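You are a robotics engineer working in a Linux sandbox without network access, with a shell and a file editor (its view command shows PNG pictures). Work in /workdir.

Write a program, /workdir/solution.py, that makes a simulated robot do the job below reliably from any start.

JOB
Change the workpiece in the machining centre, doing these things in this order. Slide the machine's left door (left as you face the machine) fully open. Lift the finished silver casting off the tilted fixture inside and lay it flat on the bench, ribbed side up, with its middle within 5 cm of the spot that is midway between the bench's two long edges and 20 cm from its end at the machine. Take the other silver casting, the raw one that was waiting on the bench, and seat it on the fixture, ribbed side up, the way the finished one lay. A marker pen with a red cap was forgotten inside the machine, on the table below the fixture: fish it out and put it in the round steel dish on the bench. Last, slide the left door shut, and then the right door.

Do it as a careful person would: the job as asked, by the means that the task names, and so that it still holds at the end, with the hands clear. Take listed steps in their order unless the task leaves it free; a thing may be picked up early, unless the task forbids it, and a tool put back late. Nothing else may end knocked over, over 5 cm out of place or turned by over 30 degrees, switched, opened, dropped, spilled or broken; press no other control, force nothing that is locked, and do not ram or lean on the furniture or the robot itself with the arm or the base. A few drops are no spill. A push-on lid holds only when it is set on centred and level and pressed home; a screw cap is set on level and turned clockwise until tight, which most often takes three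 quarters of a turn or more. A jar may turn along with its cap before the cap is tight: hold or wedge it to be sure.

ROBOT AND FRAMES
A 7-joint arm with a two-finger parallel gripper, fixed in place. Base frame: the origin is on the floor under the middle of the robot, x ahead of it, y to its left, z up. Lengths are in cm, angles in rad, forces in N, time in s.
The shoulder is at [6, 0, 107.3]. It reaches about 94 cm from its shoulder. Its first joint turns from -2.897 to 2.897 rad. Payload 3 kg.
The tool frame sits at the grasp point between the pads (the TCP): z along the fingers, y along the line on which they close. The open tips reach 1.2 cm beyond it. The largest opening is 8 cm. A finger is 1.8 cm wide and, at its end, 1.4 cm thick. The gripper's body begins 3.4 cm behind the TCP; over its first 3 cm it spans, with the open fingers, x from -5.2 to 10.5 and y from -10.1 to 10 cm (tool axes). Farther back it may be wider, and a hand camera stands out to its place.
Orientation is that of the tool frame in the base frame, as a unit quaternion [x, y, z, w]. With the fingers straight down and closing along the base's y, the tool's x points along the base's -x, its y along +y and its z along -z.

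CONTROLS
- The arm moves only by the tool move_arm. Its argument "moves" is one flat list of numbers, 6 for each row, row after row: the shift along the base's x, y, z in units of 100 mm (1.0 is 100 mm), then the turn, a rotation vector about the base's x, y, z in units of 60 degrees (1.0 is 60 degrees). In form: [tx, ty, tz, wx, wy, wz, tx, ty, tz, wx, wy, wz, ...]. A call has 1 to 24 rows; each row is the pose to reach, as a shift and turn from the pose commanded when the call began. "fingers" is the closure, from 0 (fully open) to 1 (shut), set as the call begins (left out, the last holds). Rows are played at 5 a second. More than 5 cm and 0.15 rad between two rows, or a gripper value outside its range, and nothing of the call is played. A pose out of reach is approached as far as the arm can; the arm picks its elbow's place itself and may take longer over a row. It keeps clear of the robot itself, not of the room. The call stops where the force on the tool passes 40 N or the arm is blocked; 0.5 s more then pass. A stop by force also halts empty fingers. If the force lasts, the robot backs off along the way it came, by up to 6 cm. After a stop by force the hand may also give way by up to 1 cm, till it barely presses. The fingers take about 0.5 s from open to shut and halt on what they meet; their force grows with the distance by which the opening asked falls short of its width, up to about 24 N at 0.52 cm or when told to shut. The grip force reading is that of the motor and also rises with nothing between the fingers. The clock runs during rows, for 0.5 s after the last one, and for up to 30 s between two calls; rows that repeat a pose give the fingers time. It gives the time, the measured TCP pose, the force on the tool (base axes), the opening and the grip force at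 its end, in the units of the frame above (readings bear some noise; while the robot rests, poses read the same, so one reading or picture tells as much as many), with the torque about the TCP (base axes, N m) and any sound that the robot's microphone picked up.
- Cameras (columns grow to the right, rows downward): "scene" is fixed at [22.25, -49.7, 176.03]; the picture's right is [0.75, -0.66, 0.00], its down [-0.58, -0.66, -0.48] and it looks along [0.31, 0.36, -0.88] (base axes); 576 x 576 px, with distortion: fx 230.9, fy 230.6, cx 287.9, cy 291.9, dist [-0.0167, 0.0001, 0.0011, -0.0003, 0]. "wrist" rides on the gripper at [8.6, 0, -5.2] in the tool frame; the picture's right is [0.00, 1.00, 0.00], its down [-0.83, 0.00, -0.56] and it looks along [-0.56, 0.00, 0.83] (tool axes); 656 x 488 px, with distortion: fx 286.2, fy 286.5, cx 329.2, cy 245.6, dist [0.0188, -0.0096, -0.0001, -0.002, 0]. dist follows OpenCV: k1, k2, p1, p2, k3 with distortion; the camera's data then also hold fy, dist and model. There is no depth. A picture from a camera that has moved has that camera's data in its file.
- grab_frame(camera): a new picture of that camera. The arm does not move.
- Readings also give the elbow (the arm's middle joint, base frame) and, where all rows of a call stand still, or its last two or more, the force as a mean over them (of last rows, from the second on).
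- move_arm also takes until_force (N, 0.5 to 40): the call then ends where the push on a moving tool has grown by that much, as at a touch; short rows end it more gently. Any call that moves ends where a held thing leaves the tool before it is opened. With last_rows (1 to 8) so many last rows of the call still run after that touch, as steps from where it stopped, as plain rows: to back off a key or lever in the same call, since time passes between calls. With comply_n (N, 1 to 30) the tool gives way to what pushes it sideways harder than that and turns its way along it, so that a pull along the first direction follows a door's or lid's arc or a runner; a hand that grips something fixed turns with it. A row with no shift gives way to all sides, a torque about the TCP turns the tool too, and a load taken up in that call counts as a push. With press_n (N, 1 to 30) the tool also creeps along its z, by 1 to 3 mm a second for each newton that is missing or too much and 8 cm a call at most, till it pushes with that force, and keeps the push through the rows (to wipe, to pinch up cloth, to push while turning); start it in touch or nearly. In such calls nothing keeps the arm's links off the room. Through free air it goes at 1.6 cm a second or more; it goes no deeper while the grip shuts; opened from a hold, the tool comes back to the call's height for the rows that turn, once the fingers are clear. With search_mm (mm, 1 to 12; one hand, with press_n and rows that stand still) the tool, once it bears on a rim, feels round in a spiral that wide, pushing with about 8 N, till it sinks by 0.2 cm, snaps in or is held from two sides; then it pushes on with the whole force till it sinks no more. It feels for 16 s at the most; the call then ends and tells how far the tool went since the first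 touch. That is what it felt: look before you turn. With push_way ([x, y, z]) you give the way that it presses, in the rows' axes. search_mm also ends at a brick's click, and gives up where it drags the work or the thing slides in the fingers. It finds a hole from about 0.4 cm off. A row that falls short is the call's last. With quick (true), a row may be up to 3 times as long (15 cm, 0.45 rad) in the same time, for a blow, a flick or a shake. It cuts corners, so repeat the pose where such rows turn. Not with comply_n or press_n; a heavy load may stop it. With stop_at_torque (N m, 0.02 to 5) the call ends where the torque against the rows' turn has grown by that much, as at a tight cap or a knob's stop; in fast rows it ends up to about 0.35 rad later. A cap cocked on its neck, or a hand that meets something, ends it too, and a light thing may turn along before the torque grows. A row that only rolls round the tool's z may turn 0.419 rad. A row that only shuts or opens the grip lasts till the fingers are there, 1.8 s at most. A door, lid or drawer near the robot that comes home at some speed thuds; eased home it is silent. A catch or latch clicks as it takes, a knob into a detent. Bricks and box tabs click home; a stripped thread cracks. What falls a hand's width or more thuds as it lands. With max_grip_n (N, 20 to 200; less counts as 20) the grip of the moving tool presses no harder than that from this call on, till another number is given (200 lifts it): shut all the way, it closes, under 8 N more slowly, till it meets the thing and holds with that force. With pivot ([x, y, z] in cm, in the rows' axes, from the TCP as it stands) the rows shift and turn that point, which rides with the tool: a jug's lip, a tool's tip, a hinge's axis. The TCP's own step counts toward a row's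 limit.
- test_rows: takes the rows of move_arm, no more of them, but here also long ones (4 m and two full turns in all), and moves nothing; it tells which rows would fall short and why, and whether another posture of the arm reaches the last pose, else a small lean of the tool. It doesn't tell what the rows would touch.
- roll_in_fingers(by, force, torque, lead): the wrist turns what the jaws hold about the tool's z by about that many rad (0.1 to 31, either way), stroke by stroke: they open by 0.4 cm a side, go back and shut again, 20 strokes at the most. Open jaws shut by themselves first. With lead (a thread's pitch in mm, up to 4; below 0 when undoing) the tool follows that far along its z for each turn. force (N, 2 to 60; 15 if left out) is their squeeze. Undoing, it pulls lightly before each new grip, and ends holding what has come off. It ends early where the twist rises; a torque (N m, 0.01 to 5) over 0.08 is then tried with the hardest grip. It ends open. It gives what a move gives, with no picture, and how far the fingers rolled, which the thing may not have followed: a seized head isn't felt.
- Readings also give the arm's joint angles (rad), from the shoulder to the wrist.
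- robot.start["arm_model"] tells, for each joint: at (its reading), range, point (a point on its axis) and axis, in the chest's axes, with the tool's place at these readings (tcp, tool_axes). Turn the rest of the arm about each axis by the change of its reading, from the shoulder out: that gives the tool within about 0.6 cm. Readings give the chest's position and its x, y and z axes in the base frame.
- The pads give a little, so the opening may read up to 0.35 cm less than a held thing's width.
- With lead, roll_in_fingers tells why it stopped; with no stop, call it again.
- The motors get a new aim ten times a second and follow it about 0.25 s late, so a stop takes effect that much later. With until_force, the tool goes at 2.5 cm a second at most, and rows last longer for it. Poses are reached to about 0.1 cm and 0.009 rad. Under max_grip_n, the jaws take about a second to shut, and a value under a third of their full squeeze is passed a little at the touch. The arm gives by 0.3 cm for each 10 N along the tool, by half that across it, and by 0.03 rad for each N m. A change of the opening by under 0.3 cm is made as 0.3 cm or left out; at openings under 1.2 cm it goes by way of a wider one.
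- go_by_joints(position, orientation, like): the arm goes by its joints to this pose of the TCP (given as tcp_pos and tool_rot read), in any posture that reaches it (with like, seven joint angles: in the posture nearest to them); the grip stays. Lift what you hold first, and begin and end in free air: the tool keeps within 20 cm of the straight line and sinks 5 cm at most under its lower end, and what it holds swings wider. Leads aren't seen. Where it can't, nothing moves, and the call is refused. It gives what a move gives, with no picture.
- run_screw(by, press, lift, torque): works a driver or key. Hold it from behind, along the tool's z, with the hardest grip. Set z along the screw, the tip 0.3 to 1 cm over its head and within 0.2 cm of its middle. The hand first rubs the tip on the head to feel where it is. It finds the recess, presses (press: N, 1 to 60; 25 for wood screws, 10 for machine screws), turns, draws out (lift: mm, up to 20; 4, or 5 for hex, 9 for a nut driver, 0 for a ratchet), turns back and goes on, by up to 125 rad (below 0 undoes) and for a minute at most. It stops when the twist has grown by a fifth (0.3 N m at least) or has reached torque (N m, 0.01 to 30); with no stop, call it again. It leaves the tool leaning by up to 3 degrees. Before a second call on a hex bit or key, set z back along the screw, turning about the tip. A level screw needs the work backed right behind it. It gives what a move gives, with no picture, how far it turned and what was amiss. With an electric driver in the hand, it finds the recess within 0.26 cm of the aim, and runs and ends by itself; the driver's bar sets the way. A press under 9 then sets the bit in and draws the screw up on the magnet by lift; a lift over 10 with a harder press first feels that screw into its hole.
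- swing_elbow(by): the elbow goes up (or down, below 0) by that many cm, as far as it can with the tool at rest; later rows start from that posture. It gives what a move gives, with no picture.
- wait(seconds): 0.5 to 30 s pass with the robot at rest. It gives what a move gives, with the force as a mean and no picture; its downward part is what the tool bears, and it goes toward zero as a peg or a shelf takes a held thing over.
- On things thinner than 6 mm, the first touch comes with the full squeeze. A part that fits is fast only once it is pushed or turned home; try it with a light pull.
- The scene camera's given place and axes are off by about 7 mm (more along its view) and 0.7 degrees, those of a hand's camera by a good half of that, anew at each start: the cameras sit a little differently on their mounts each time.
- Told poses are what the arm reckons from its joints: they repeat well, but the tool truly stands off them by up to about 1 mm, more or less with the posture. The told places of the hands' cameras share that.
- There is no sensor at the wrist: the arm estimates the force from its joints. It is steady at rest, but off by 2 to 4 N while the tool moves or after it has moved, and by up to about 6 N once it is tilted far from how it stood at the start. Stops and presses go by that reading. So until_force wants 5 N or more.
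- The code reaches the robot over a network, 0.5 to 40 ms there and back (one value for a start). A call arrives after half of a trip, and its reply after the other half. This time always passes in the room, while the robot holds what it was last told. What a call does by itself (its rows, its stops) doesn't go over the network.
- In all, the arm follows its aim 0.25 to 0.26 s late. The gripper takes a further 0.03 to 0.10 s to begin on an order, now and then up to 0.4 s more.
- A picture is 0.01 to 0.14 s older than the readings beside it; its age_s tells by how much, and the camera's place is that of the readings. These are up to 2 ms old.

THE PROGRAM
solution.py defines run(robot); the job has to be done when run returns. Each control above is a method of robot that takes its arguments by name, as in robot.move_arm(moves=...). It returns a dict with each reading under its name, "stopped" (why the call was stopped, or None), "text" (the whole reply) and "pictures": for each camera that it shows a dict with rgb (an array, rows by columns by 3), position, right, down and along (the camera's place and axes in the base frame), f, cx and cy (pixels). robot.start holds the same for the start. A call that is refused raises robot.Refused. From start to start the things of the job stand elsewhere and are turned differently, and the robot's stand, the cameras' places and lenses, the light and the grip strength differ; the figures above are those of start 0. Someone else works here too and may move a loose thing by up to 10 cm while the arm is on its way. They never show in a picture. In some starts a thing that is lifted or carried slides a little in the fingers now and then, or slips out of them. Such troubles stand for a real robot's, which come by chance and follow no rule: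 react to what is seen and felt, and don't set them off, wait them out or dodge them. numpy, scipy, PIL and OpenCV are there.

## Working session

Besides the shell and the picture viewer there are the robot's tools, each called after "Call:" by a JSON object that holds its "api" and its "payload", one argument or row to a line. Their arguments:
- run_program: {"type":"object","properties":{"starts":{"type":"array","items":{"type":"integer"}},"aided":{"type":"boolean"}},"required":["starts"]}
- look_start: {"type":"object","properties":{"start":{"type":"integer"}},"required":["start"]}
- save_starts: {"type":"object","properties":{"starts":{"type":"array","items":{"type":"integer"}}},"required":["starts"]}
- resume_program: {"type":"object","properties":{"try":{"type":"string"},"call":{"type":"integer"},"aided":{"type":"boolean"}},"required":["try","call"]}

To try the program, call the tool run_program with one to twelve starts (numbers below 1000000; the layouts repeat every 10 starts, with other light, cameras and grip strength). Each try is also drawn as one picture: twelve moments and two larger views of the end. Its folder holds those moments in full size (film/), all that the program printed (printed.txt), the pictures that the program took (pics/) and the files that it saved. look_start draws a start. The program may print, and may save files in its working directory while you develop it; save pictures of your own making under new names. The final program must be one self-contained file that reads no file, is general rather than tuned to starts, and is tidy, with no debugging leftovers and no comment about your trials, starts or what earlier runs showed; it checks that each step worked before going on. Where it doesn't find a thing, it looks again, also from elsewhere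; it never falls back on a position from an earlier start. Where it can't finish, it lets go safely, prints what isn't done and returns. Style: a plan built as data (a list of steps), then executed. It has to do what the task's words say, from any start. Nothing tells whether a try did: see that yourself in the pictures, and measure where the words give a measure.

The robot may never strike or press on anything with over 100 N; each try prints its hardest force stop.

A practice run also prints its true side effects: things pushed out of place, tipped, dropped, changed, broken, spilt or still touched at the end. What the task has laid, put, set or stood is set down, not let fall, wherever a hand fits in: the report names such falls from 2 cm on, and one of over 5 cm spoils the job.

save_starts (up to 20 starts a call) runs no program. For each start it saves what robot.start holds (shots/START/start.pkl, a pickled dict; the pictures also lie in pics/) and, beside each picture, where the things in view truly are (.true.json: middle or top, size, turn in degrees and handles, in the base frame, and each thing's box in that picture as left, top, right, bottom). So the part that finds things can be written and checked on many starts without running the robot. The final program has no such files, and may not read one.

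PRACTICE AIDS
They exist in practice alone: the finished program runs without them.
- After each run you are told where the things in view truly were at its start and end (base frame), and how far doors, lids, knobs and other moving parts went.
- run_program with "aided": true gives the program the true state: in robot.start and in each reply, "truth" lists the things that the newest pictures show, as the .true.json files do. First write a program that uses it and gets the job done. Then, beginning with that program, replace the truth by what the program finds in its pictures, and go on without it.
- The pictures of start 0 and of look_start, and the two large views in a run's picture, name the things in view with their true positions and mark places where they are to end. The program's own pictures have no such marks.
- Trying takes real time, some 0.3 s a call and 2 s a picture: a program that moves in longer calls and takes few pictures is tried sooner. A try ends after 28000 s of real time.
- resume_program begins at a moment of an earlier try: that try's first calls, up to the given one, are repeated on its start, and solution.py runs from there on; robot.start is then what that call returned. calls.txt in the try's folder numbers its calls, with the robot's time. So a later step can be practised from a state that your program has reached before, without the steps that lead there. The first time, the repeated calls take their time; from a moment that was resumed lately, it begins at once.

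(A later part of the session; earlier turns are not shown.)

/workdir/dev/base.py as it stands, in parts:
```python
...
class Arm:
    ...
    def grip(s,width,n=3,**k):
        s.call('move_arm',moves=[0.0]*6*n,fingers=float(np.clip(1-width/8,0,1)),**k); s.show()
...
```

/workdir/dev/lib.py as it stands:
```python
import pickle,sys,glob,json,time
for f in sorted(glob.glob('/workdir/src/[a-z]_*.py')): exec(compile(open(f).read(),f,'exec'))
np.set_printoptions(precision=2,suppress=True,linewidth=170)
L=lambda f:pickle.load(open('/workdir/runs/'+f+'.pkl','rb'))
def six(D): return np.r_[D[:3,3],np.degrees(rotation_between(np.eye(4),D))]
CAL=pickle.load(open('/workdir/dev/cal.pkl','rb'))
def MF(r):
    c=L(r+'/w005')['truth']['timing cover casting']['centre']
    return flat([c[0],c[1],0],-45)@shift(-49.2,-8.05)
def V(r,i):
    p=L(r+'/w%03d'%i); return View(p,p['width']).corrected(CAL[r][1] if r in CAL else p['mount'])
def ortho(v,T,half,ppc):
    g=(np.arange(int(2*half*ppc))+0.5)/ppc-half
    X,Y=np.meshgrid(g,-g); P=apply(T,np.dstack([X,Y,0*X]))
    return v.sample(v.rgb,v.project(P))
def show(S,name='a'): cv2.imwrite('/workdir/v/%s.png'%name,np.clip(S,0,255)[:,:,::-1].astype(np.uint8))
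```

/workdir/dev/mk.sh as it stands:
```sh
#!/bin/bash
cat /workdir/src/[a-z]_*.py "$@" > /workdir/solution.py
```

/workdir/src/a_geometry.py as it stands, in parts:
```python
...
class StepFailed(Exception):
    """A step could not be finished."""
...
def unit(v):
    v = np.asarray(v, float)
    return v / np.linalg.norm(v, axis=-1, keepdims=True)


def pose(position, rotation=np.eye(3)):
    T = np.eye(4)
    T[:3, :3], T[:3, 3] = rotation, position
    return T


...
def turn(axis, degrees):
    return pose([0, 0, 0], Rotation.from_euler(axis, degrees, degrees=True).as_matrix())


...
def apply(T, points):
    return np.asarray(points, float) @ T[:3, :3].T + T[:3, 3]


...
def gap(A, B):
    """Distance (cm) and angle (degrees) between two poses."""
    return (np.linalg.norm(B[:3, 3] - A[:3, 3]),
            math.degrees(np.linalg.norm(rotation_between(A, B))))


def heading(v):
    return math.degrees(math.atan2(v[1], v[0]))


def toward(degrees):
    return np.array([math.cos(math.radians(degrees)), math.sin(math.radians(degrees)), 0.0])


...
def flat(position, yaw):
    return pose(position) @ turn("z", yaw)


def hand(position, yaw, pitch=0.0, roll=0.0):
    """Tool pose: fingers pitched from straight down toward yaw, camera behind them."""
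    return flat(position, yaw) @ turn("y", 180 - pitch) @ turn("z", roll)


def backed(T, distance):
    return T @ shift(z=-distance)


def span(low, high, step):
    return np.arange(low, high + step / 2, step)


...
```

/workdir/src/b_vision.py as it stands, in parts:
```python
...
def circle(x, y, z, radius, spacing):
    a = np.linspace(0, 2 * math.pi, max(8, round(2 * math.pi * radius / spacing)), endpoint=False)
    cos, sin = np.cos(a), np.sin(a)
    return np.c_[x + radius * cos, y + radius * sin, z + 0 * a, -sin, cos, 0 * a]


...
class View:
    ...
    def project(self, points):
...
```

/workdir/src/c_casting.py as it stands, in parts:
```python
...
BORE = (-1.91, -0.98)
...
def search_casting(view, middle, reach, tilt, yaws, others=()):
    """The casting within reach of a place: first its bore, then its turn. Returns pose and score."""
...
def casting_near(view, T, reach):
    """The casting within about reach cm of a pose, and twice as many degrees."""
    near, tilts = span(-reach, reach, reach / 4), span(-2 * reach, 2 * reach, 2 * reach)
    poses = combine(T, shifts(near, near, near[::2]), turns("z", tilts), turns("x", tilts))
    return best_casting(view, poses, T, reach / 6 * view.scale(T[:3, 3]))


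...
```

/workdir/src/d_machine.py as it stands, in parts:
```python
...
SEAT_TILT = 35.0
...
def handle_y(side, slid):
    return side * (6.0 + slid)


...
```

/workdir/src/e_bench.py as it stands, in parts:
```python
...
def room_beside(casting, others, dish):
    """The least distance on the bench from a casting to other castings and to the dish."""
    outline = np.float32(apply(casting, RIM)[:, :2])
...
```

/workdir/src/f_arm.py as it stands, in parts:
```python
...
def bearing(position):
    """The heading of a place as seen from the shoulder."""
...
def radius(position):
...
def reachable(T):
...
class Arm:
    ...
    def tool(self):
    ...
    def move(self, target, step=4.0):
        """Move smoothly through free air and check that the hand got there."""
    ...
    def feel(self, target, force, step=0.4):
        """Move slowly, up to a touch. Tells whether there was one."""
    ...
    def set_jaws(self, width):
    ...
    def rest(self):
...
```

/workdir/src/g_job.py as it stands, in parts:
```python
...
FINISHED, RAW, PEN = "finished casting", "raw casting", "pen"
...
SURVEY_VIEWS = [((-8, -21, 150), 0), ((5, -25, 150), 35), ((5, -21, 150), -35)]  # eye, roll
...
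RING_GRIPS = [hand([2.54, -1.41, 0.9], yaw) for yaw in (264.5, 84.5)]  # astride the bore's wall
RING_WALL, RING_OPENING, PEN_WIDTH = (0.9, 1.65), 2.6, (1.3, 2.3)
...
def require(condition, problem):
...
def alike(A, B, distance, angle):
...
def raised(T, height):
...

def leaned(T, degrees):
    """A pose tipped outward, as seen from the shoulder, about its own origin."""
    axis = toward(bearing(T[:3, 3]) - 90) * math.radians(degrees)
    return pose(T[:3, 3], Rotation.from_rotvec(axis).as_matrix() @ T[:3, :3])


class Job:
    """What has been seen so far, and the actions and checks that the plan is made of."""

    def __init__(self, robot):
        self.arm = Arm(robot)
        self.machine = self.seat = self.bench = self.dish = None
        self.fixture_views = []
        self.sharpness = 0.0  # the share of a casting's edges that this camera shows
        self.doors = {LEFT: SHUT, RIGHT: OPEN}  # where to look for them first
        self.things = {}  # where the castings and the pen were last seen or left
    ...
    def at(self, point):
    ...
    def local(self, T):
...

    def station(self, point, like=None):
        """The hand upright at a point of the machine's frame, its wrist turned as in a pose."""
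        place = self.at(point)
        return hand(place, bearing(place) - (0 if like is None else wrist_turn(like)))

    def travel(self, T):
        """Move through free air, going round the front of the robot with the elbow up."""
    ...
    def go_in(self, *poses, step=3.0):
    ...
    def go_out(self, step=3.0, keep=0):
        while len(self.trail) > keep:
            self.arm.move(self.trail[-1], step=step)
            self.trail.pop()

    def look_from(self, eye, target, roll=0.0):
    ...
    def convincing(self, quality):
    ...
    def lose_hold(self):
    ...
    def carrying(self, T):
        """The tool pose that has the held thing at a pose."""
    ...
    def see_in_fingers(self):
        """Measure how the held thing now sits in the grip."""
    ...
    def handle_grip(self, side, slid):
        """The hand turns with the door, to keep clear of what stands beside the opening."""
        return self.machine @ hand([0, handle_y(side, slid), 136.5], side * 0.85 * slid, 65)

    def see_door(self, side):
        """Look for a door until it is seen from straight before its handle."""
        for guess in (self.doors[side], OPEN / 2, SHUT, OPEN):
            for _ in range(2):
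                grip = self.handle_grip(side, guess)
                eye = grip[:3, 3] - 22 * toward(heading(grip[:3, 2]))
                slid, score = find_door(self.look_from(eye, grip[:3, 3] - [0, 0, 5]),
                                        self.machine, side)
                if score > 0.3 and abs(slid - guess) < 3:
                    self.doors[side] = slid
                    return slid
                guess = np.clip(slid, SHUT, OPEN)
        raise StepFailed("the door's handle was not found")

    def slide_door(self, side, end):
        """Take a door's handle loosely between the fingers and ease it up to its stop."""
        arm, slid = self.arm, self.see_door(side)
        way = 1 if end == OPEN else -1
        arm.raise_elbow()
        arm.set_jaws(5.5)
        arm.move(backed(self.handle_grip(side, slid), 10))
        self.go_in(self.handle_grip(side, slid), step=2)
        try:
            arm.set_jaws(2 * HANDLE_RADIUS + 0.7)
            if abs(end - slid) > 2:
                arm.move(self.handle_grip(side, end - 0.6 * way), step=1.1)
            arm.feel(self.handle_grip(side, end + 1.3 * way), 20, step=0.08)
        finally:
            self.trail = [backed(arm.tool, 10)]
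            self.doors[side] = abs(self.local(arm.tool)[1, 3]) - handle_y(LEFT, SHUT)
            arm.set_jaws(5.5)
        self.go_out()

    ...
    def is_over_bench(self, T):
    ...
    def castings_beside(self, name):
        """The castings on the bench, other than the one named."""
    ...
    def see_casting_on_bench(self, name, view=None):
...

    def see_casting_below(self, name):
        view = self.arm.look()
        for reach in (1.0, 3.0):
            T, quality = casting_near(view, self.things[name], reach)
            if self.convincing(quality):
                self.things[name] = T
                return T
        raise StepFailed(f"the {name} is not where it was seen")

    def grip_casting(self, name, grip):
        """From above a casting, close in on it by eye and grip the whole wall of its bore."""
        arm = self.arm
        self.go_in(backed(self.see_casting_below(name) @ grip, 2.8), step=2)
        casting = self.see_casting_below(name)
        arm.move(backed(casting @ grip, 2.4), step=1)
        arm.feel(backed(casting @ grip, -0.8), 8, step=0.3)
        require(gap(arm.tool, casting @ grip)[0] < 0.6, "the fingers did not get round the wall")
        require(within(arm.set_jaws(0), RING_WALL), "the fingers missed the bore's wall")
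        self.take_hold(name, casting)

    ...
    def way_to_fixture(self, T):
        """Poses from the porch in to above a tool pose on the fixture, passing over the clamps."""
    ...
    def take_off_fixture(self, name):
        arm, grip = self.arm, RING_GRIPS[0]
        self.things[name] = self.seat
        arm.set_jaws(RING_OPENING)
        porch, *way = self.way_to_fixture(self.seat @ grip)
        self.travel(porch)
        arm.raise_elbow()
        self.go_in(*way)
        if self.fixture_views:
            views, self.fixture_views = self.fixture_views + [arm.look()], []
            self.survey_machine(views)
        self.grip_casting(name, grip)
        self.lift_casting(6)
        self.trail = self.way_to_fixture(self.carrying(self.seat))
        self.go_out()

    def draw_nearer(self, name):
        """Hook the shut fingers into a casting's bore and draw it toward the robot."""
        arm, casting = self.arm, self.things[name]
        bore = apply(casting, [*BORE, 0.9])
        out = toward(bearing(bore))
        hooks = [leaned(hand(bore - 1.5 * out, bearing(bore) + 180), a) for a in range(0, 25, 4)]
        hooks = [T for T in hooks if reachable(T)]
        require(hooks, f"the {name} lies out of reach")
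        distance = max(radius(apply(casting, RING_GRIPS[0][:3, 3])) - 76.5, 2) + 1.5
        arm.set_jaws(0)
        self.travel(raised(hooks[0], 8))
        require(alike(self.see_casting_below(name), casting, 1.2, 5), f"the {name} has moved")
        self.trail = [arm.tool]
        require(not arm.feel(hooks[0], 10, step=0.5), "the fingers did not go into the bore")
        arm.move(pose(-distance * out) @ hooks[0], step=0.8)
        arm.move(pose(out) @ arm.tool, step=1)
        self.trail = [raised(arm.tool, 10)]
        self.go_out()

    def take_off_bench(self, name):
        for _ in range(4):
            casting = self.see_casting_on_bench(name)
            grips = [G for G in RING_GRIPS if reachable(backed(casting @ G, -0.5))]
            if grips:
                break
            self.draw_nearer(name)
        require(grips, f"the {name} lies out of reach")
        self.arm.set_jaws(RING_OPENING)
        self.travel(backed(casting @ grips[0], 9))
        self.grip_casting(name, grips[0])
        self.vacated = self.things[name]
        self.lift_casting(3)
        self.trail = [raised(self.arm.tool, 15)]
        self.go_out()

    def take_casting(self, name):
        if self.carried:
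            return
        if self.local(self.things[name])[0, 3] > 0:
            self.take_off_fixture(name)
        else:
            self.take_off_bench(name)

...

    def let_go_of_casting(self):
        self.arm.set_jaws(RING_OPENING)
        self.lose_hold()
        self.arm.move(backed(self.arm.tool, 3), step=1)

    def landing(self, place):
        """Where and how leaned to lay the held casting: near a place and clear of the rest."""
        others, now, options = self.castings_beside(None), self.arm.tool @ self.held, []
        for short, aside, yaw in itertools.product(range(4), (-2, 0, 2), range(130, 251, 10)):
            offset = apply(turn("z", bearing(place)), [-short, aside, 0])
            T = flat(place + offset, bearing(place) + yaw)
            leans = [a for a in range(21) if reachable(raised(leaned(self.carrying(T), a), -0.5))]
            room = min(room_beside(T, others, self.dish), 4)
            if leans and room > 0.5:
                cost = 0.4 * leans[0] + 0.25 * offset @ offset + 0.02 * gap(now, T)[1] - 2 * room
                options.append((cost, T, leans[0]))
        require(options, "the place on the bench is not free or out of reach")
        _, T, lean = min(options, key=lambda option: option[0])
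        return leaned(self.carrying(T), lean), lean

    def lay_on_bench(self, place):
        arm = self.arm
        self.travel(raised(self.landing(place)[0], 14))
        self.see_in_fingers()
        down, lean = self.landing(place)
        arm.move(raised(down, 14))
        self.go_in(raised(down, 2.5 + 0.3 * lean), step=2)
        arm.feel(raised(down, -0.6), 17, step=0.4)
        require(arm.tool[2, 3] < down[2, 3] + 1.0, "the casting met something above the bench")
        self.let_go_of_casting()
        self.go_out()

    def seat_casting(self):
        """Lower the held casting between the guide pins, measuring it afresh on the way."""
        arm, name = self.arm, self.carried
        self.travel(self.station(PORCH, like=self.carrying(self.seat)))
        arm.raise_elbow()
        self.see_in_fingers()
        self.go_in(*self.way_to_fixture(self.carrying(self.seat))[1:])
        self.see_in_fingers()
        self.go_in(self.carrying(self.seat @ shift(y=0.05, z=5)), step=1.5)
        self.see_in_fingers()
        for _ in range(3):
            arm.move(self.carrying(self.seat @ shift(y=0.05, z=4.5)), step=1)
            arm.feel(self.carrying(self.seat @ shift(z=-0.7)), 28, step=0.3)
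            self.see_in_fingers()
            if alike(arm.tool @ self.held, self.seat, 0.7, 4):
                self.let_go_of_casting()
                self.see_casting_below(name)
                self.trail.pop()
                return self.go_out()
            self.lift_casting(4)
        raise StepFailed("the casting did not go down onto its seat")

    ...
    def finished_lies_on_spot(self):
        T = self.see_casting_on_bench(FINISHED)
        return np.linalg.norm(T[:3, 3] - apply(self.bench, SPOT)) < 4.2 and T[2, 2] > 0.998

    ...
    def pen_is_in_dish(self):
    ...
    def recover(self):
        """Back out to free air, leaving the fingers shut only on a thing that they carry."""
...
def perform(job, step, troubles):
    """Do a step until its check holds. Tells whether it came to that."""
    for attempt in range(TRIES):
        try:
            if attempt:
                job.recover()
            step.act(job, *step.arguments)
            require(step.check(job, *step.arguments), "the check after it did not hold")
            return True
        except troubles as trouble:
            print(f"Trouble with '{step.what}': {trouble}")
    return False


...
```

View /workdir/v/a.png

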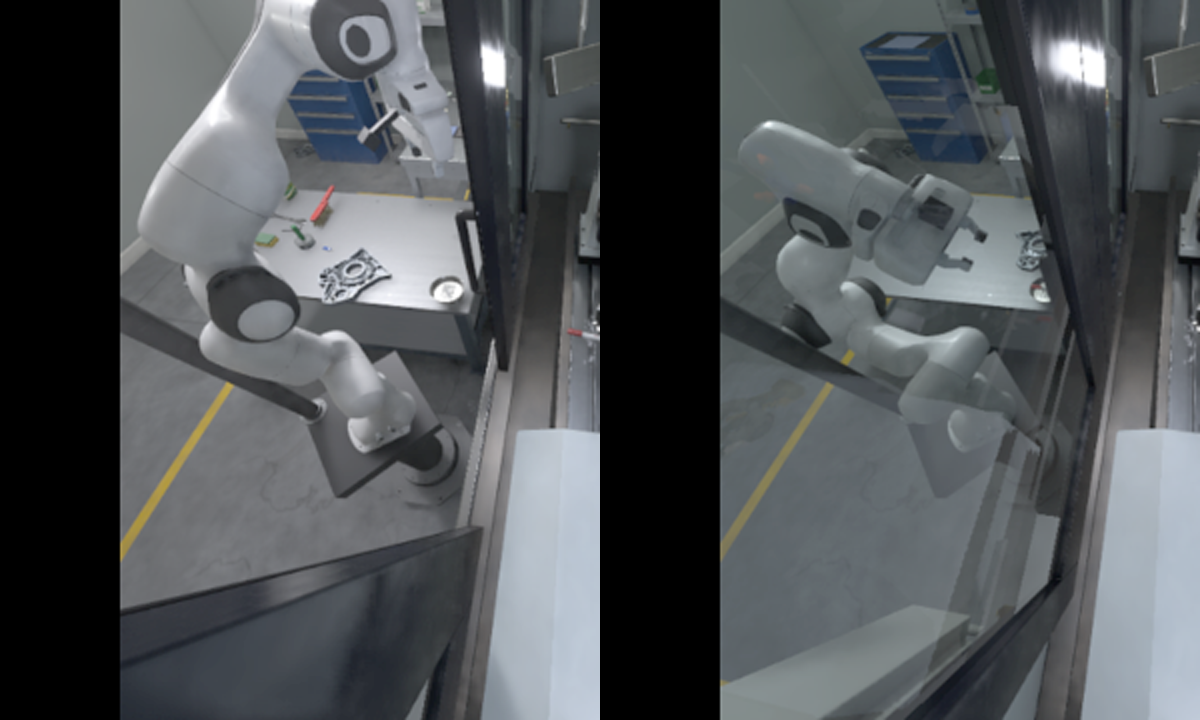

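```bash
cd /workdir/dev; ls ../runs/019_start8/w*.pkl | head -8 | xargs -n1 basename | tr '\n' ' '; cat > t23.py <<'E'
from lib import *
ims=[]
for r,i,side,slid in (('019_start8',18,1,0),('019_start8',30,1,44.8),('019_start8',168,-1,44.8)):
    p=L(r+'/w%03d'%i); v=V(r,i); M=p['machine']
    im=np.clip((v.rgb/255)**0.6*255,0,255).astype(np.uint8).copy()
    for z in range(116,146,2):
        q=v.project(apply(M,[[0,handle_y(side,slid),z]]))[0]
        cv2.circle(im,tuple(np.int32(q)),2,(255,0,0),-1); cv2.putText(im,str(z),tuple(np.int32(q+[18,3])),0,0.35,(255,255,0),1)
    ims.append(im[::-1,::-1] if 0 else im)
show(np.hstack([x[:,110:550] for x in ims]))
E
python3 t23.py
```

```text
w005.pkl w008.pkl w011.pkl w014.pkl w018.pkl w032.pkl w035.pkl w043.pkl Traceback (most recent call last):
  File "/workdir/dev/t23.py", line 4, in <module>
    p=L(r+'/w%03d'%i); v=V(r,i); M=p['machine']
  File "/workdir/dev/lib.py", line 4, in <lambda>
    L=lambda f:pickle.load(open('/workdir/runs/'+f+'.pkl','rb'))
                           ~~~~^^^^^^^^^^^^^^^^^^^^^^^^^^^^^^^^
FileNotFoundError: [Errno 2] No such file or directory: '/workdir/runs/019_start8/w030.pkl'
```

View /workdir/v/a.png

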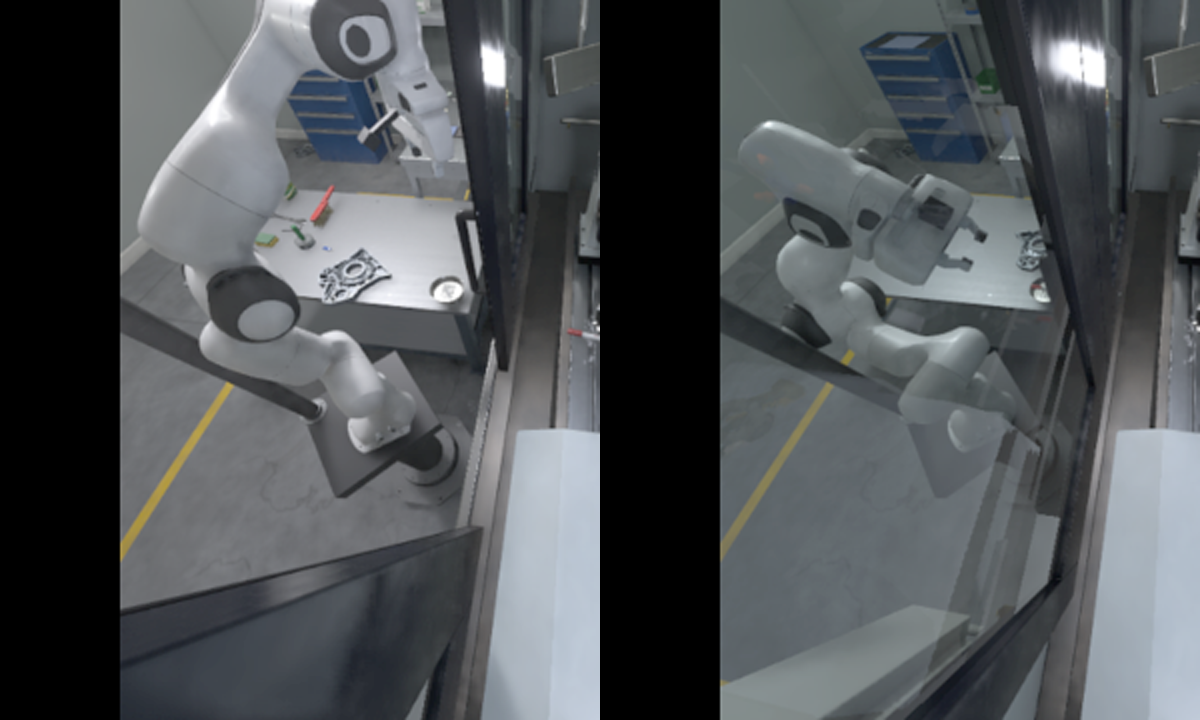

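```bash
cd /workdir/dev; sed -i 's/,30,1,44.8/,32,1,44.8/' t23.py; python3 t23.py
```

```text
(no output)
```

View /workdir/v/a.png

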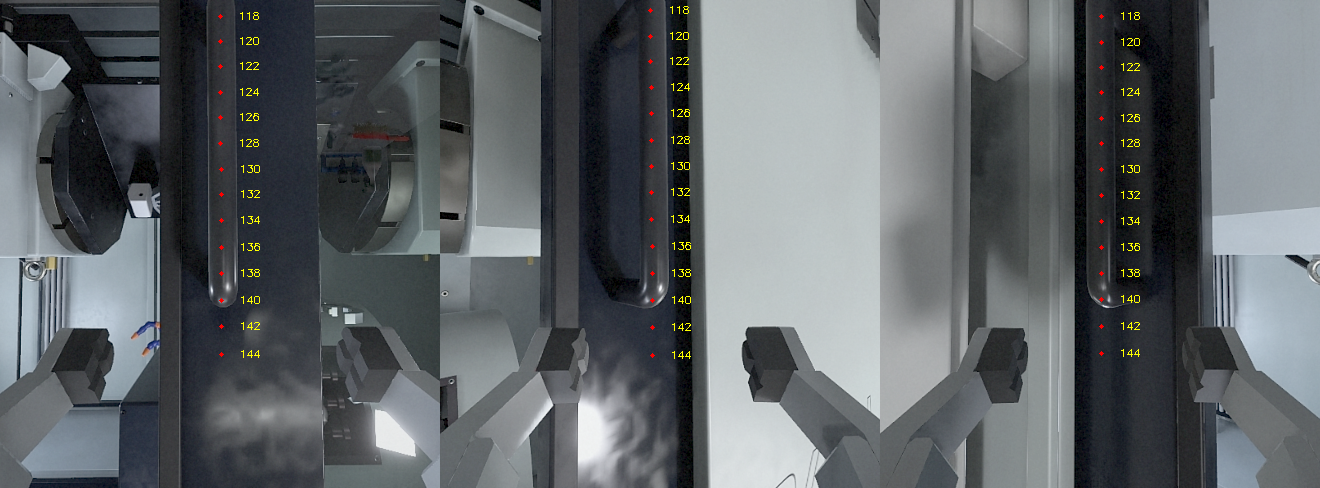

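```bash
cd /workdir; python3 - <<'E'
p='src/g_job.py'; s=open(p).read()
def rep(a,b):
    global s
    assert s.count(a)==1,(s.count(a),a)
    s=s.replace(a,b)
rep("side * 0.85 * slid, 65)","side * 0.85 * slid, 58)")
rep('''                eye = grip[:3, 3] - 22 * toward(heading(grip[:3, 2]))
''','''                eye = grip[:3, 3] - 22 * toward(heading(grip[:3, 2])) + [0, 0, 6]
''')
rep("arm.move(backed(self.handle_grip(side, slid), 10))","arm.move(raised(backed(self.handle_grip(side, slid), 6), 5))")
rep("self.trail = [backed(arm.tool, 10)]","self.trail = [raised(backed(arm.tool, 6), 5)]")
rep("8, step=0.3)\n        require(gap(arm.tool, casting @ grip)","8, step=0.15)\n        require(gap(arm.tool, casting @ grip)")
rep('''def leaned(T, degrees):
    """A pose tipped outward, as seen from the shoulder, about its own origin."""
    axis = toward(bearing(T[:3, 3]) - 90) * math.radians(degrees)
    return pose(T[:3, 3], Rotation.from_rotvec(axis).as_matrix() @ T[:3, :3])
''','''def leaned_into_reach(T):
    """A tool pose, tipped outward as far as it takes for the arm to reach it."""
    axis = toward(bearing(T[:3, 3]) - 90)
    for lean in np.radians(span(0, 30, 2)):
        leaned = pose(T[:3, 3], Rotation.from_rotvec(lean * axis).as_matrix() @ T[:3, :3])
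        if reachable(leaned):
            return leaned
    raise StepFailed("a place on the bench is out of reach")
''')
a=s.index('    def draw_nearer'); b=s.index('    def take_off_bench')
s=s[:a]+'''    def draw_nearer(self, name):
        """Hook the shut fingers into a casting's bore and draw it toward the robot."""
        arm, casting = self.arm, self.things[name]
        bore = apply(casting, [*BORE, 1.4])
        out = toward(bearing(bore))
        hook = leaned_into_reach(hand(bore - 1.8 * out, bearing(bore) + 180))
        distance = max(radius(apply(casting, RING_GRIPS[0][:3, 3])) - 76.5, 2) + 1.2
        arm.set_jaws(0)
        self.travel(raised(hook, 8))
        require(alike(self.see_casting_below(name), casting, 1.2, 5), f"the {name} has moved")
        self.trail = [arm.tool]
        require(not arm.feel(hook, 10), "the fingers did not go into the bore")
        arm.move(pose(-distance * out) @ hook, step=0.8)
        arm.move(pose(out) @ arm.tool, step=1)
        self.trail = [raised(arm.tool, 10)]
        self.go_out()

'''+s[b:]
a=s.index('    def let_go_of_casting'); b=s.index('    def seat_casting')
s=s[:a]+'''    def landing(self, place):
        """Where to lay the held casting: near a place, within reach and clear of the rest."""
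        others, now, options = self.castings_beside(None), self.arm.tool @ self.held, []
        along = turn("z", bearing(place))
        for short, aside, yaw in itertools.product(span(0, 9, 0.5), (-2, 0, 2), span(150, 230, 10)):
            T = flat(place + apply(along, [-short, aside, 0]), bearing(place) + yaw)
            if reachable(raised(self.carrying(T), -0.5)):
                room = min(room_beside(pose(push) @ T, others, self.dish)
                           for push in ([0, 0, 0], last_push(T, place)))
                cost = math.hypot(short, aside) + 0.01 * gap(now, T)[1] + 0.03 * abs(yaw - 185)
                options += [(cost - 2 * min(room, 3), T)] if room > 0.3 else []
        require(options, "the place on the bench is not free or out of reach")
        return min(options, key=lambda option: option[0])[1]

    def lay_on_bench(self, place):
        """Lay the held casting flat. If that is short of the place, the open fingers push it on."""
        arm = self.arm
        self.travel(raised(self.carrying(self.landing(place)), 14))
        self.see_in_fingers()
        casting = self.landing(place)
        down, push = self.carrying(casting), last_push(casting, place)
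        arm.move(raised(down, 14))
        self.go_in(raised(down, 2.5), step=2)
        arm.feel(raised(down, -0.6), 17, step=0.2)
        require(arm.tool[2, 3] < down[2, 3] + 1.0, "the casting met something above the bench")
        arm.set_jaws(RING_OPENING)
        self.lose_hold()
        if push.any():
            end = pose(push) @ arm.tool
            end[2, 3] = (casting @ RING_GRIPS[0])[2, 3] + 1.0
            arm.move(leaned_into_reach(end), step=0.4)
        arm.move(raised(arm.tool, 3), step=1)
        self.go_out()

'''+s[b:]
rep('''                self.let_go_of_casting()
''','''                arm.set_jaws(RING_OPENING)
                self.lose_hold()
                arm.move(backed(arm.tool, 3), step=1)
''')
rep('''class Job:
''','''def last_push(T, place):
    """The shift that brings a casting near enough to a place, if it is not so yet."""
    way = (place - T[:3, 3]) * [1, 1, 0]
    return way - 1.8 * unit(way) if np.linalg.norm(way) > 2.8 else np.zeros(3)


class Job:
''')
rep('''        T = self.see_casting_on_bench(FINISHED)
        return np''','''        if self.carried or not self.is_over_bench(self.things[FINISHED]):
            return False
        T = self.see_casting_on_bench(FINISHED)
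        return np''')
rep('''                job.recover()
            step.act''','''                job.recover()
                if step.check(job, *step.arguments):
                    return True
            step.act''')
open(p,'w').write(s)
E
grep -n "def pen_is_in_dish" -A4 src/g_job.py; grep -n "def raw_is_seated" -A3 src/g_job.py
```

```text
516:    def pen_is_in_dish(self):
517-        pen, score = find_pen(self.see_dish(), BENCH_TOP + DISH_HEIGHT)
518-        return score > 0.5 and np.linalg.norm((pen - self.dish)[:2, 3]) < 3.5
519-
520-    # After trouble
429:    def raw_is_seated(self):
430-        return alike(self.things[RAW], self.seat, 0.45, 1.5)
431-
432-    # The pen
```

```bash
cd /workdir; python3 - <<'E'
p='src/g_job.py'; s=open(p).read()
def rep(a,b):
    global s
    assert s.count(a)==1,(s.count(a),a)
    s=s.replace(a,b)
rep('''                self.see_casting_below(name)
                self.trail.pop()
''','''                self.trail.pop()
''')
rep("        arm, name = self.arm, self.carried\n","        arm = self.arm\n")
rep('''        return alike(self.things[RAW], self.seat, 0.45, 1.5)
''','''        if self.carried or not self.is_in_machine(self.things[RAW]):
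            return False
        return alike(self.see_casting_on_fixture(RAW), self.seat, 0.6, 1.8)
''')
rep('''    def see_casting_below(self, name):
''','''    def see_casting_on_fixture(self, name):
        for eye, roll in SURVEY_VIEWS[1:]:
            view = self.look_from(self.at(eye), self.seat[:3, 3], roll)
            rough, _ = search_casting(view, self.seat[:3, 3], 12, SEAT_TILT,
                                      heading(self.seat[:3, 0]) + span(-45, 45, 3))
            for guess, reach in ((self.seat, 1.0), (rough, 1.0), (self.seat, 3.0)):
                T, quality = casting_near(view, guess, reach)
                if self.convincing(quality):
                    self.things[name] = T
                    return T
        raise StepFailed(f"the {name} was not found on the fixture")

    def see_casting_below(self, name):
''')
rep('''        self.things[name] = self.seat
        arm.set_jaws(RING_OPENING)
        porch, *way = self.way_to_fixture(self.seat @ grip)
''','''        casting = self.seat if self.fixture_views else self.see_casting_on_fixture(name)
        arm.set_jaws(RING_OPENING)
        porch, *way = self.way_to_fixture(casting @ grip)
''')
rep("        if self.local(self.things[name])[0, 3] > 0:\n","        if self.is_in_machine(self.things[name]):\n")
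rep('''    def station(self, point''','''    def is_in_machine(self, T):
        return self.local(T)[0, 3] > 0

    def station(self, point''')
rep('''    def pen_is_in_dish(self):
''','''    def pen_is_in_dish(self):
        if self.carried or PEN not in self.things:
            return False
''')
open(p,'w').write(s)
E
cd dev; ./mk.sh hooks.py
```

```text
(no output)
```

Call:
{"api": "run_program", "payload": {
  "starts": [6,8,10,12,13,15],
  "aided": true
}}

```text
start 6: the program ran to its end; ended at 459 s after 218 calls; force stops 0; side effects: none; picture: runs/020_start6/film.png
truly, at the start (base frame, cm): left machine door middle [62.4, 13.1, 145.3], slid to 0.0 (shut 0.0, open 44.8); timing cover casting middle [78.7, -30.8, 125.5], turned -135.0 degrees; robot bench top [36.4, 112.1, 72.0], turned -135.0 degrees; raw timing cover middle [25.7, 82.0, 73.5], turned -39.0 degrees; fixture seat top [79.3, -31.5, 124.3], turned -135.0 degrees; marker pen middle [67.3, -18.0, 92.9], turned -2.0 degrees; chip dish middle [47.4, 41.7, 74.1], turned -135.0 degrees; right machine door middle [-8.3, -57.6, 145.3], slid to 44.8 (shut 0.0, open 44.8)
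truly, at the end (base frame, cm): left machine door middle [62.4, 13.1, 145.3], slid to -0.0 (shut 0.0, open 44.8); timing cover casting middle [60.4, 66.4, 73.5], turned -150.0 degrees; raw timing cover middle [78.8, -30.8, 125.5], turned -135.0 degrees; fixture seat top [79.3, -31.5, 124.3], turned -135.0 degrees; chip dish middle [47.4, 41.7, 74.1], turned -135.0 degrees; right machine door middle [23.4, -25.9, 145.3], slid to -0.0 (shut 0.0, open 44.8)
truly, parts that move: left machine door slides from 0 (shut) to 448 (open) mm: 0 at the start, 0 to 448 on the way, -0 at the end; right machine door slides from 0 (shut) to 448 (open) mm: 448 at the start, -0 to 448 on the way, -0 at the end; front fixture clamp turns from 0 (shut) to 72 (open) degrees: 72 at the start, 72 to 72 on the way, 72 at the end; front piston rod slides from 0 (shut) to 13 (open) mm: 13.3 at the start, 13.3 to 13.3 on the way, 13.3 at the end; right fixture clamp turns from 0 (shut) to 72 (open) degrees: 72 at the start, 72 to 72 on the way, 72 at the end; tilting fixture turns from 0 (shut) to 35 (open) degrees: 35 at the start, 35 to 35 on the way, 35 at the end; left fixture clamp turns from 0 (shut) to 72 (open) degrees: 72 at the start, 72 to 72 on the way, 72 at the end; right piston rod slides from 0 (shut) to 13 (open) mm: 13.3 at the start, 13.3 to 13.3 on the way, 13.3 at the end
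The job is done.

start 8: the program ran to its end; ended at 350 s after 167 calls; force stops 1, the hardest at 40 N; side effects: none; picture: runs/020_start8/film.png
truly, at the start (base frame, cm): left machine door middle [62.4, 6.0, 145.3], slid to 0.0 (shut 0.0, open 44.8); timing cover casting middle [78.7, -37.9, 125.5], turned -135.0 degrees; robot bench top [36.4, 105.0, 72.0], turned -135.0 degrees; raw timing cover middle [19.1, 70.1, 73.5], turned -135.0 degrees; fixture seat top [79.3, -38.6, 124.3], turned -135.0 degrees; marker pen middle [69.2, -24.8, 92.9], turned 127.0 degrees; chip dish middle [47.4, 34.6, 74.1], turned -135.0 degrees; right machine door middle [-8.3, -64.7, 145.3], slid to 44.8 (shut 0.0, open 44.8)
truly, at the end (base frame, cm): left machine door middle [94.1, 37.7, 145.3], slid to 44.8 (shut 0.0, open 44.8); timing cover casting middle [63.3, 57.4, 73.5], turned -125.0 degrees; raw timing cover middle [78.7, -37.9, 125.5], turned -135.0 degrees; fixture seat top [79.3, -38.6, 124.3], turned -135.0 degrees; marker pen middle [65.2, -32.9, 92.8], turned 139.0 degrees; chip dish middle [47.4, 34.6, 74.1], turned -135.0 degrees; right machine door middle [-8.3, -64.7, 145.3], slid to 44.8 (shut 0.0, open 44.8)
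truly, parts that move: left machine door slides from 0 (shut) to 448 (open) mm: 0 at the start, 0 to 448 on the way, 448 at the end; right machine door slides from 0 (shut) to 448 (open) mm: 448 at the start, 448 to 448 on the way, 448 at the end; front fixture clamp turns from 0 (shut) to 72 (open) degrees: 72 at the start, 72 to 72 on the way, 72 at the end; front piston rod slides from 0 (shut) to 13 (open) mm: 13.3 at the start, 13.3 to 13.3 on the way, 13.3 at the end; right fixture clamp turns from 0 (shut) to 72 (open) degrees: 72 at the start, 72 to 72 on the way, 72 at the end; tilting fixture turns from 0 (shut) to 35 (open) degrees: 35 at the start, 35 to 35 on the way, 35 at the end; left fixture clamp turns from 0 (shut) to 72 (open) degrees: 72 at the start, 72 to 72 on the way, 72 at the end; right piston rod slides from 0 (shut) to 13 (open) mm: 13.3 at the start, 13.3 to 13.3 on the way, 13.3 at the end
Trouble with 'open the left door': stopped in row 6: the force on the tool passed its limit at 40 N (the readings are from after the stop); the commanded pose is now the measured one
Trouble with 'put the pen in the dish': the fingers missed the pen
Trouble with 'put the pen in the dish': the hand has no room at the pen
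Trouble with 'put the pen in the dish': the hand has no room at the pen
Trouble with 'put the pen in the dish': the hand has no room at the pen
Trouble with 'put the pen in the dish': the hand has no room at the pen
Not done: put the pen in the dish; shut the left door; shut the right door.

start 10: the program ran to its end; ended at 455 s after 230 calls; force stops 1, the hardest at 40 N; side effects: none; picture: runs/020_start10/film.png
truly, at the start (base frame, cm): left machine door middle [62.4, 6.0, 145.3], slid to 0.0 (shut 0.0, open 44.8); timing cover casting middle [78.7, -37.9, 125.5], turned -135.0 degrees; robot bench top [36.4, 105.0, 72.0], turned -135.0 degrees; raw timing cover middle [19.1, 70.1, 73.5], turned -135.0 degrees; fixture seat top [79.3, -38.6, 124.3], turned -135.0 degrees; marker pen middle [57.6, -32.3, 92.9], turned 45.0 degrees; chip dish middle [47.4, 34.6, 74.1], turned -135.0 degrees; right machine door middle [-8.3, -64.7, 145.3], slid to 44.8 (shut 0.0, open 44.8)
truly, at the end (base frame, cm): left machine door middle [62.4, 6.0, 145.3], slid to -0.0 (shut 0.0, open 44.8); timing cover casting middle [60.1, 60.4, 73.5], turned -122.0 degrees; robot bench top [36.4, 105.0, 72.0], turned -135.0 degrees; raw timing cover middle [78.8, -37.8, 125.5], turned -135.0 degrees; fixture seat top [79.3, -38.6, 124.3], turned -135.0 degrees; marker pen middle [47.3, 34.7, 76.2], turned -45.0 degrees; chip dish middle [47.4, 34.6, 74.1], turned -135.0 degrees; right machine door middle [23.4, -33.0, 145.3], slid to -0.0 (shut 0.0, open 44.8)
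truly, parts that move: left machine door slides from 0 (shut) to 448 (open) mm: 0 at the start, 0 to 448 on the way, -0 at the end; right machine door slides from 0 (shut) to 448 (open) mm: 448 at the start, -0 to 448 on the way, -0 at the end; front fixture clamp turns from 0 (shut) to 72 (open) degrees: 72 at the start, 72 to 72 on the way, 72 at the end; front piston rod slides from 0 (shut) to 13 (open) mm: 13.3 at the start, 13.3 to 13.3 on the way, 13.3 at the end; right fixture clamp turns from 0 (shut) to 72 (open) degrees: 72 at the start, 72 to 72 on the way, 72 at the end; tilting fixture turns from 0 (shut) to 35 (open) degrees: 35 at the start, 35 to 35 on the way, 35 at the end; left fixture clamp turns from 0 (shut) to 72 (open) degrees: 72 at the start, 72 to 72 on the way, 72 at the end; right piston rod slides from 0 (shut) to 13 (open) mm: 13.3 at the start, 13.3 to 13.3 on the way, 13.3 at the end
Trouble with 'open the left door': stopped in row 6: the force on the tool passed its limit at 40 N (the readings are from after the stop); the commanded pose is now the measured one
The job is done.

start 12: the program ran to its end; ended at 452 s after 217 calls; force stops 0; side effects: none; picture: runs/020_start12/film.png
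truly, at the start (base frame, cm): left machine door middle [62.4, 13.1, 145.3], slid to 0.0 (shut 0.0, open 44.8); timing cover casting middle [78.7, -30.8, 125.5], turned -135.0 degrees; robot bench top [36.4, 112.1, 72.0], turned -135.0 degrees; raw timing cover middle [24.2, 80.7, 73.5], turned 39.0 degrees; fixture seat top [79.3, -31.5, 124.3], turned -135.0 degrees; marker pen middle [61.9, -24.0, 92.9], turned -86.0 degrees; chip dish middle [47.4, 41.7, 74.1], turned -135.0 degrees; right machine door middle [-8.3, -57.6, 145.3], slid to 44.8 (shut 0.0, open 44.8)
truly, at the end (base frame, cm): left machine door middle [62.4, 13.1, 145.3], slid to -0.0 (shut 0.0, open 44.8); timing cover casting middle [59.7, 67.5, 73.5], turned -138.0 degrees; raw timing cover middle [78.7, -30.8, 125.5], turned -135.0 degrees; fixture seat top [79.3, -31.5, 124.3], turned -135.0 degrees; chip dish middle [47.4, 41.7, 74.1], turned -135.0 degrees; right machine door middle [23.4, -25.9, 145.3], slid to -0.0 (shut 0.0, open 44.8)
truly, parts that move: left machine door slides from 0 (shut) to 448 (open) mm: 0 at the start, 0 to 448 on the way, -0 at the end; right machine door slides from 0 (shut) to 448 (open) mm: 448 at the start, -0 to 448 on the way, -0 at the end; front fixture clamp turns from 0 (shut) to 72 (open) degrees: 72 at the start, 72 to 72 on the way, 72 at the end; front piston rod slides from 0 (shut) to 13 (open) mm: 13.3 at the start, 13.3 to 13.3 on the way, 13.3 at the end; right fixture clamp turns from 0 (shut) to 72 (open) degrees: 72 at the start, 72 to 72 on the way, 72 at the end; tilting fixture turns from 0 (shut) to 35 (open) degrees: 35 at the start, 35 to 35 on the way, 35 at the end; left fixture clamp turns from 0 (shut) to 72 (open)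 degrees: 72 at the start, 72 to 72 on the way, 72 at the end; right piston rod slides from 0 (shut) to 13 (open) mm: 13.3 at the start, 13.3 to 13.3 on the way, 13.3 at the end
The job is done.

start 13: the program ran to its end; ended at 326 s after 166 calls; force stops 1, the hardest at 40 N; side effects: cover on the floor; cover is still touched; cover was dropped, not set down; cover was dropped, not set down; picture: runs/020_start13/film.png
truly, at the start (base frame, cm): left machine door middle [62.4, 13.1, 145.3], slid to 0.0 (shut 0.0, open 44.8); timing cover casting middle [78.7, -30.8, 125.5], turned -135.0 degrees; robot bench top [36.4, 112.1, 72.0], turned -135.0 degrees; raw timing cover middle [21.9, 80.5, 73.5], turned 52.0 degrees; fixture seat top [79.3, -31.5, 124.3], turned -135.0 degrees; marker pen middle [59.4, -22.8, 92.9], turned 93.0 degrees; chip dish middle [47.4, 41.7, 74.1], turned -135.0 degrees; right machine door middle [-8.3, -57.6, 145.3], slid to 44.8 (shut 0.0, open 44.8)
truly, at the end (base frame, cm): left machine door middle [94.1, 44.8, 145.3], slid to 44.8 (shut 0.0, open 44.8); timing cover casting middle [60.0, 67.3, 73.5], turned -134.0 degrees; robot bench top [36.4, 112.1, 72.0], turned -135.0 degrees; raw timing cover middle [21.0, 9.5, 8.3], turned 160.0 degrees; fixture seat top [79.3, -31.5, 124.3], turned -135.0 degrees; marker pen middle [59.4, -22.8, 92.9], turned 93.0 degrees; chip dish middle [47.4, 41.4, 74.1], turned -135.0 degrees; right machine door middle [-8.3, -57.6, 145.3], slid to 44.8 (shut 0.0, open 44.8)
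truly, parts that move: left machine door slides from 0 (shut) to 448 (open) mm: 0 at the start, 0 to 448 on the way, 448 at the end; right machine door slides from 0 (shut) to 448 (open) mm: 448 at the start, 448 to 448 on the way, 448 at the end; front fixture clamp turns from 0 (shut) to 72 (open) degrees: 72 at the start, 72 to 72 on the way, 72 at the end; front piston rod slides from 0 (shut) to 13 (open) mm: 13.3 at the start, 13.3 to 13.3 on the way, 13.3 at the end; right fixture clamp turns from 0 (shut) to 72 (open) degrees: 72 at the start, 72 to 72 on the way, 72 at the end; tilting fixture turns from 0 (shut) to 35 (open) degrees: 35 at the start, 35 to 35 on the way, 35 at the end; left fixture clamp turns from 0 (shut) to 72 (open) degrees: 72 at the start, 72 to 72 on the way, 72 at the end; right piston rod slides from 0 (shut) to 13 (open) mm: 13.3 at the start, 13.3 to 13.3 on the way, 13.3 at the end
Trouble with 'open the left door': stopped in row 6: the force on the tool passed its limit at 40 N (the readings are from after the stop); the commanded pose is now the measured one
Trouble with 'lay the finished casting on the bench': stopped in row 19: the held thing left the tool; the commanded pose is now the measured one
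Trouble with 'seat the raw casting on the fixture': stopped in row 7: the held thing left the tool; the commanded pose is now the measured one
Trouble with 'seat the raw casting on the fixture': the raw casting was not found on the bench
Trouble with 'seat the raw casting on the fixture': the raw casting was not found on the bench
Trouble with 'seat the raw casting on the fixture': the raw casting was not found on the bench
Trouble with 'seat the raw casting on the fixture': the raw casting was not found on the bench
Not done: seat the raw casting on the fixture; put the pen in the dish; shut the left door; shut the right door.

start 15: the program ran to its end; ended at 512 s after 251 calls; force stops 2, the hardest at 40 N; side effects: none; picture: runs/020_start15/film.png
truly, at the start (base frame, cm): left machine door middle [62.4, 13.1, 145.3], slid to 0.0 (shut 0.0, open 44.8); timing cover casting middle [78.7, -30.8, 125.5], turned -135.0 degrees; robot bench top [36.4, 112.1, 72.0], turned -135.0 degrees; raw timing cover middle [19.1, 77.2, 73.5], turned -135.0 degrees; fixture seat top [79.3, -31.5, 124.3], turned -135.0 degrees; marker pen middle [62.6, -21.0, 92.9], turned -114.0 degrees; chip dish middle [47.4, 41.7, 74.1], turned -135.0 degrees; right machine door middle [-8.3, -57.6, 145.3], slid to 44.8 (shut 0.0, open 44.8); front fixture clamp middle [61.2, -23.5, 117.7], turned to 72.0 degrees (shut 0.0, open 72.0)
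truly, at the end (base frame, cm): left machine door middle [62.4, 13.1, 145.3], slid to -0.0 (shut 0.0, open 44.8); timing cover casting middle [58.3, 66.7, 73.5], turned -138.0 degrees; robot bench top [36.4, 112.1, 72.0], turned -135.0 degrees; raw timing cover middle [78.8, -30.8, 125.5], turned -135.0 degrees; fixture seat top [79.3, -31.5, 124.3], turned -135.0 degrees; chip dish middle [47.4, 41.7, 74.1], turned -135.0 degrees; right machine door middle [23.4, -25.9, 145.3], slid to -0.0 (shut 0.0, open 44.8)
truly, parts that move: left machine door slides from 0 (shut) to 448 (open) mm: 0 at the start, 0 to 448 on the way, -0 at the end; right machine door slides from 0 (shut) to 448 (open) mm: 448 at the start, -0 to 448 on the way, -0 at the end; front fixture clamp turns from 0 (shut) to 72 (open) degrees: 72 at the start, 72 to 72 on the way, 72 at the end; front piston rod slides from 0 (shut) to 13 (open) mm: 13.3 at the start, 13.3 to 13.3 on the way, 13.3 at the end; right fixture clamp turns from 0 (shut) to 72 (open) degrees: 72 at the start, 72 to 72 on the way, 72 at the end; tilting fixture turns from 0 (shut) to 35 (open) degrees: 35 at the start, 35 to 35 on the way, 35 at the end; left fixture clamp turns from 0 (shut) to 72 (open) degrees: 72 at the start, 72 to 72 on the way, 72 at the end; right piston rod slides from 0 (shut) to 13 (open) mm: 13.3 at the start, 13.3 to 13.3 on the way, 13.3 at the end
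Trouble with 'lay the finished casting on the bench': stopped in row 6: the force on the tool passed its limit at 40 N (the readings are from after the stop); the commanded pose is now the measured one
Trouble with 'lay the finished casting on the bench': stopped in row 10: the force on the tool passed its limit at 40 N (the readings are from after the stop); the commanded pose is now the measured one
The job is done.
```

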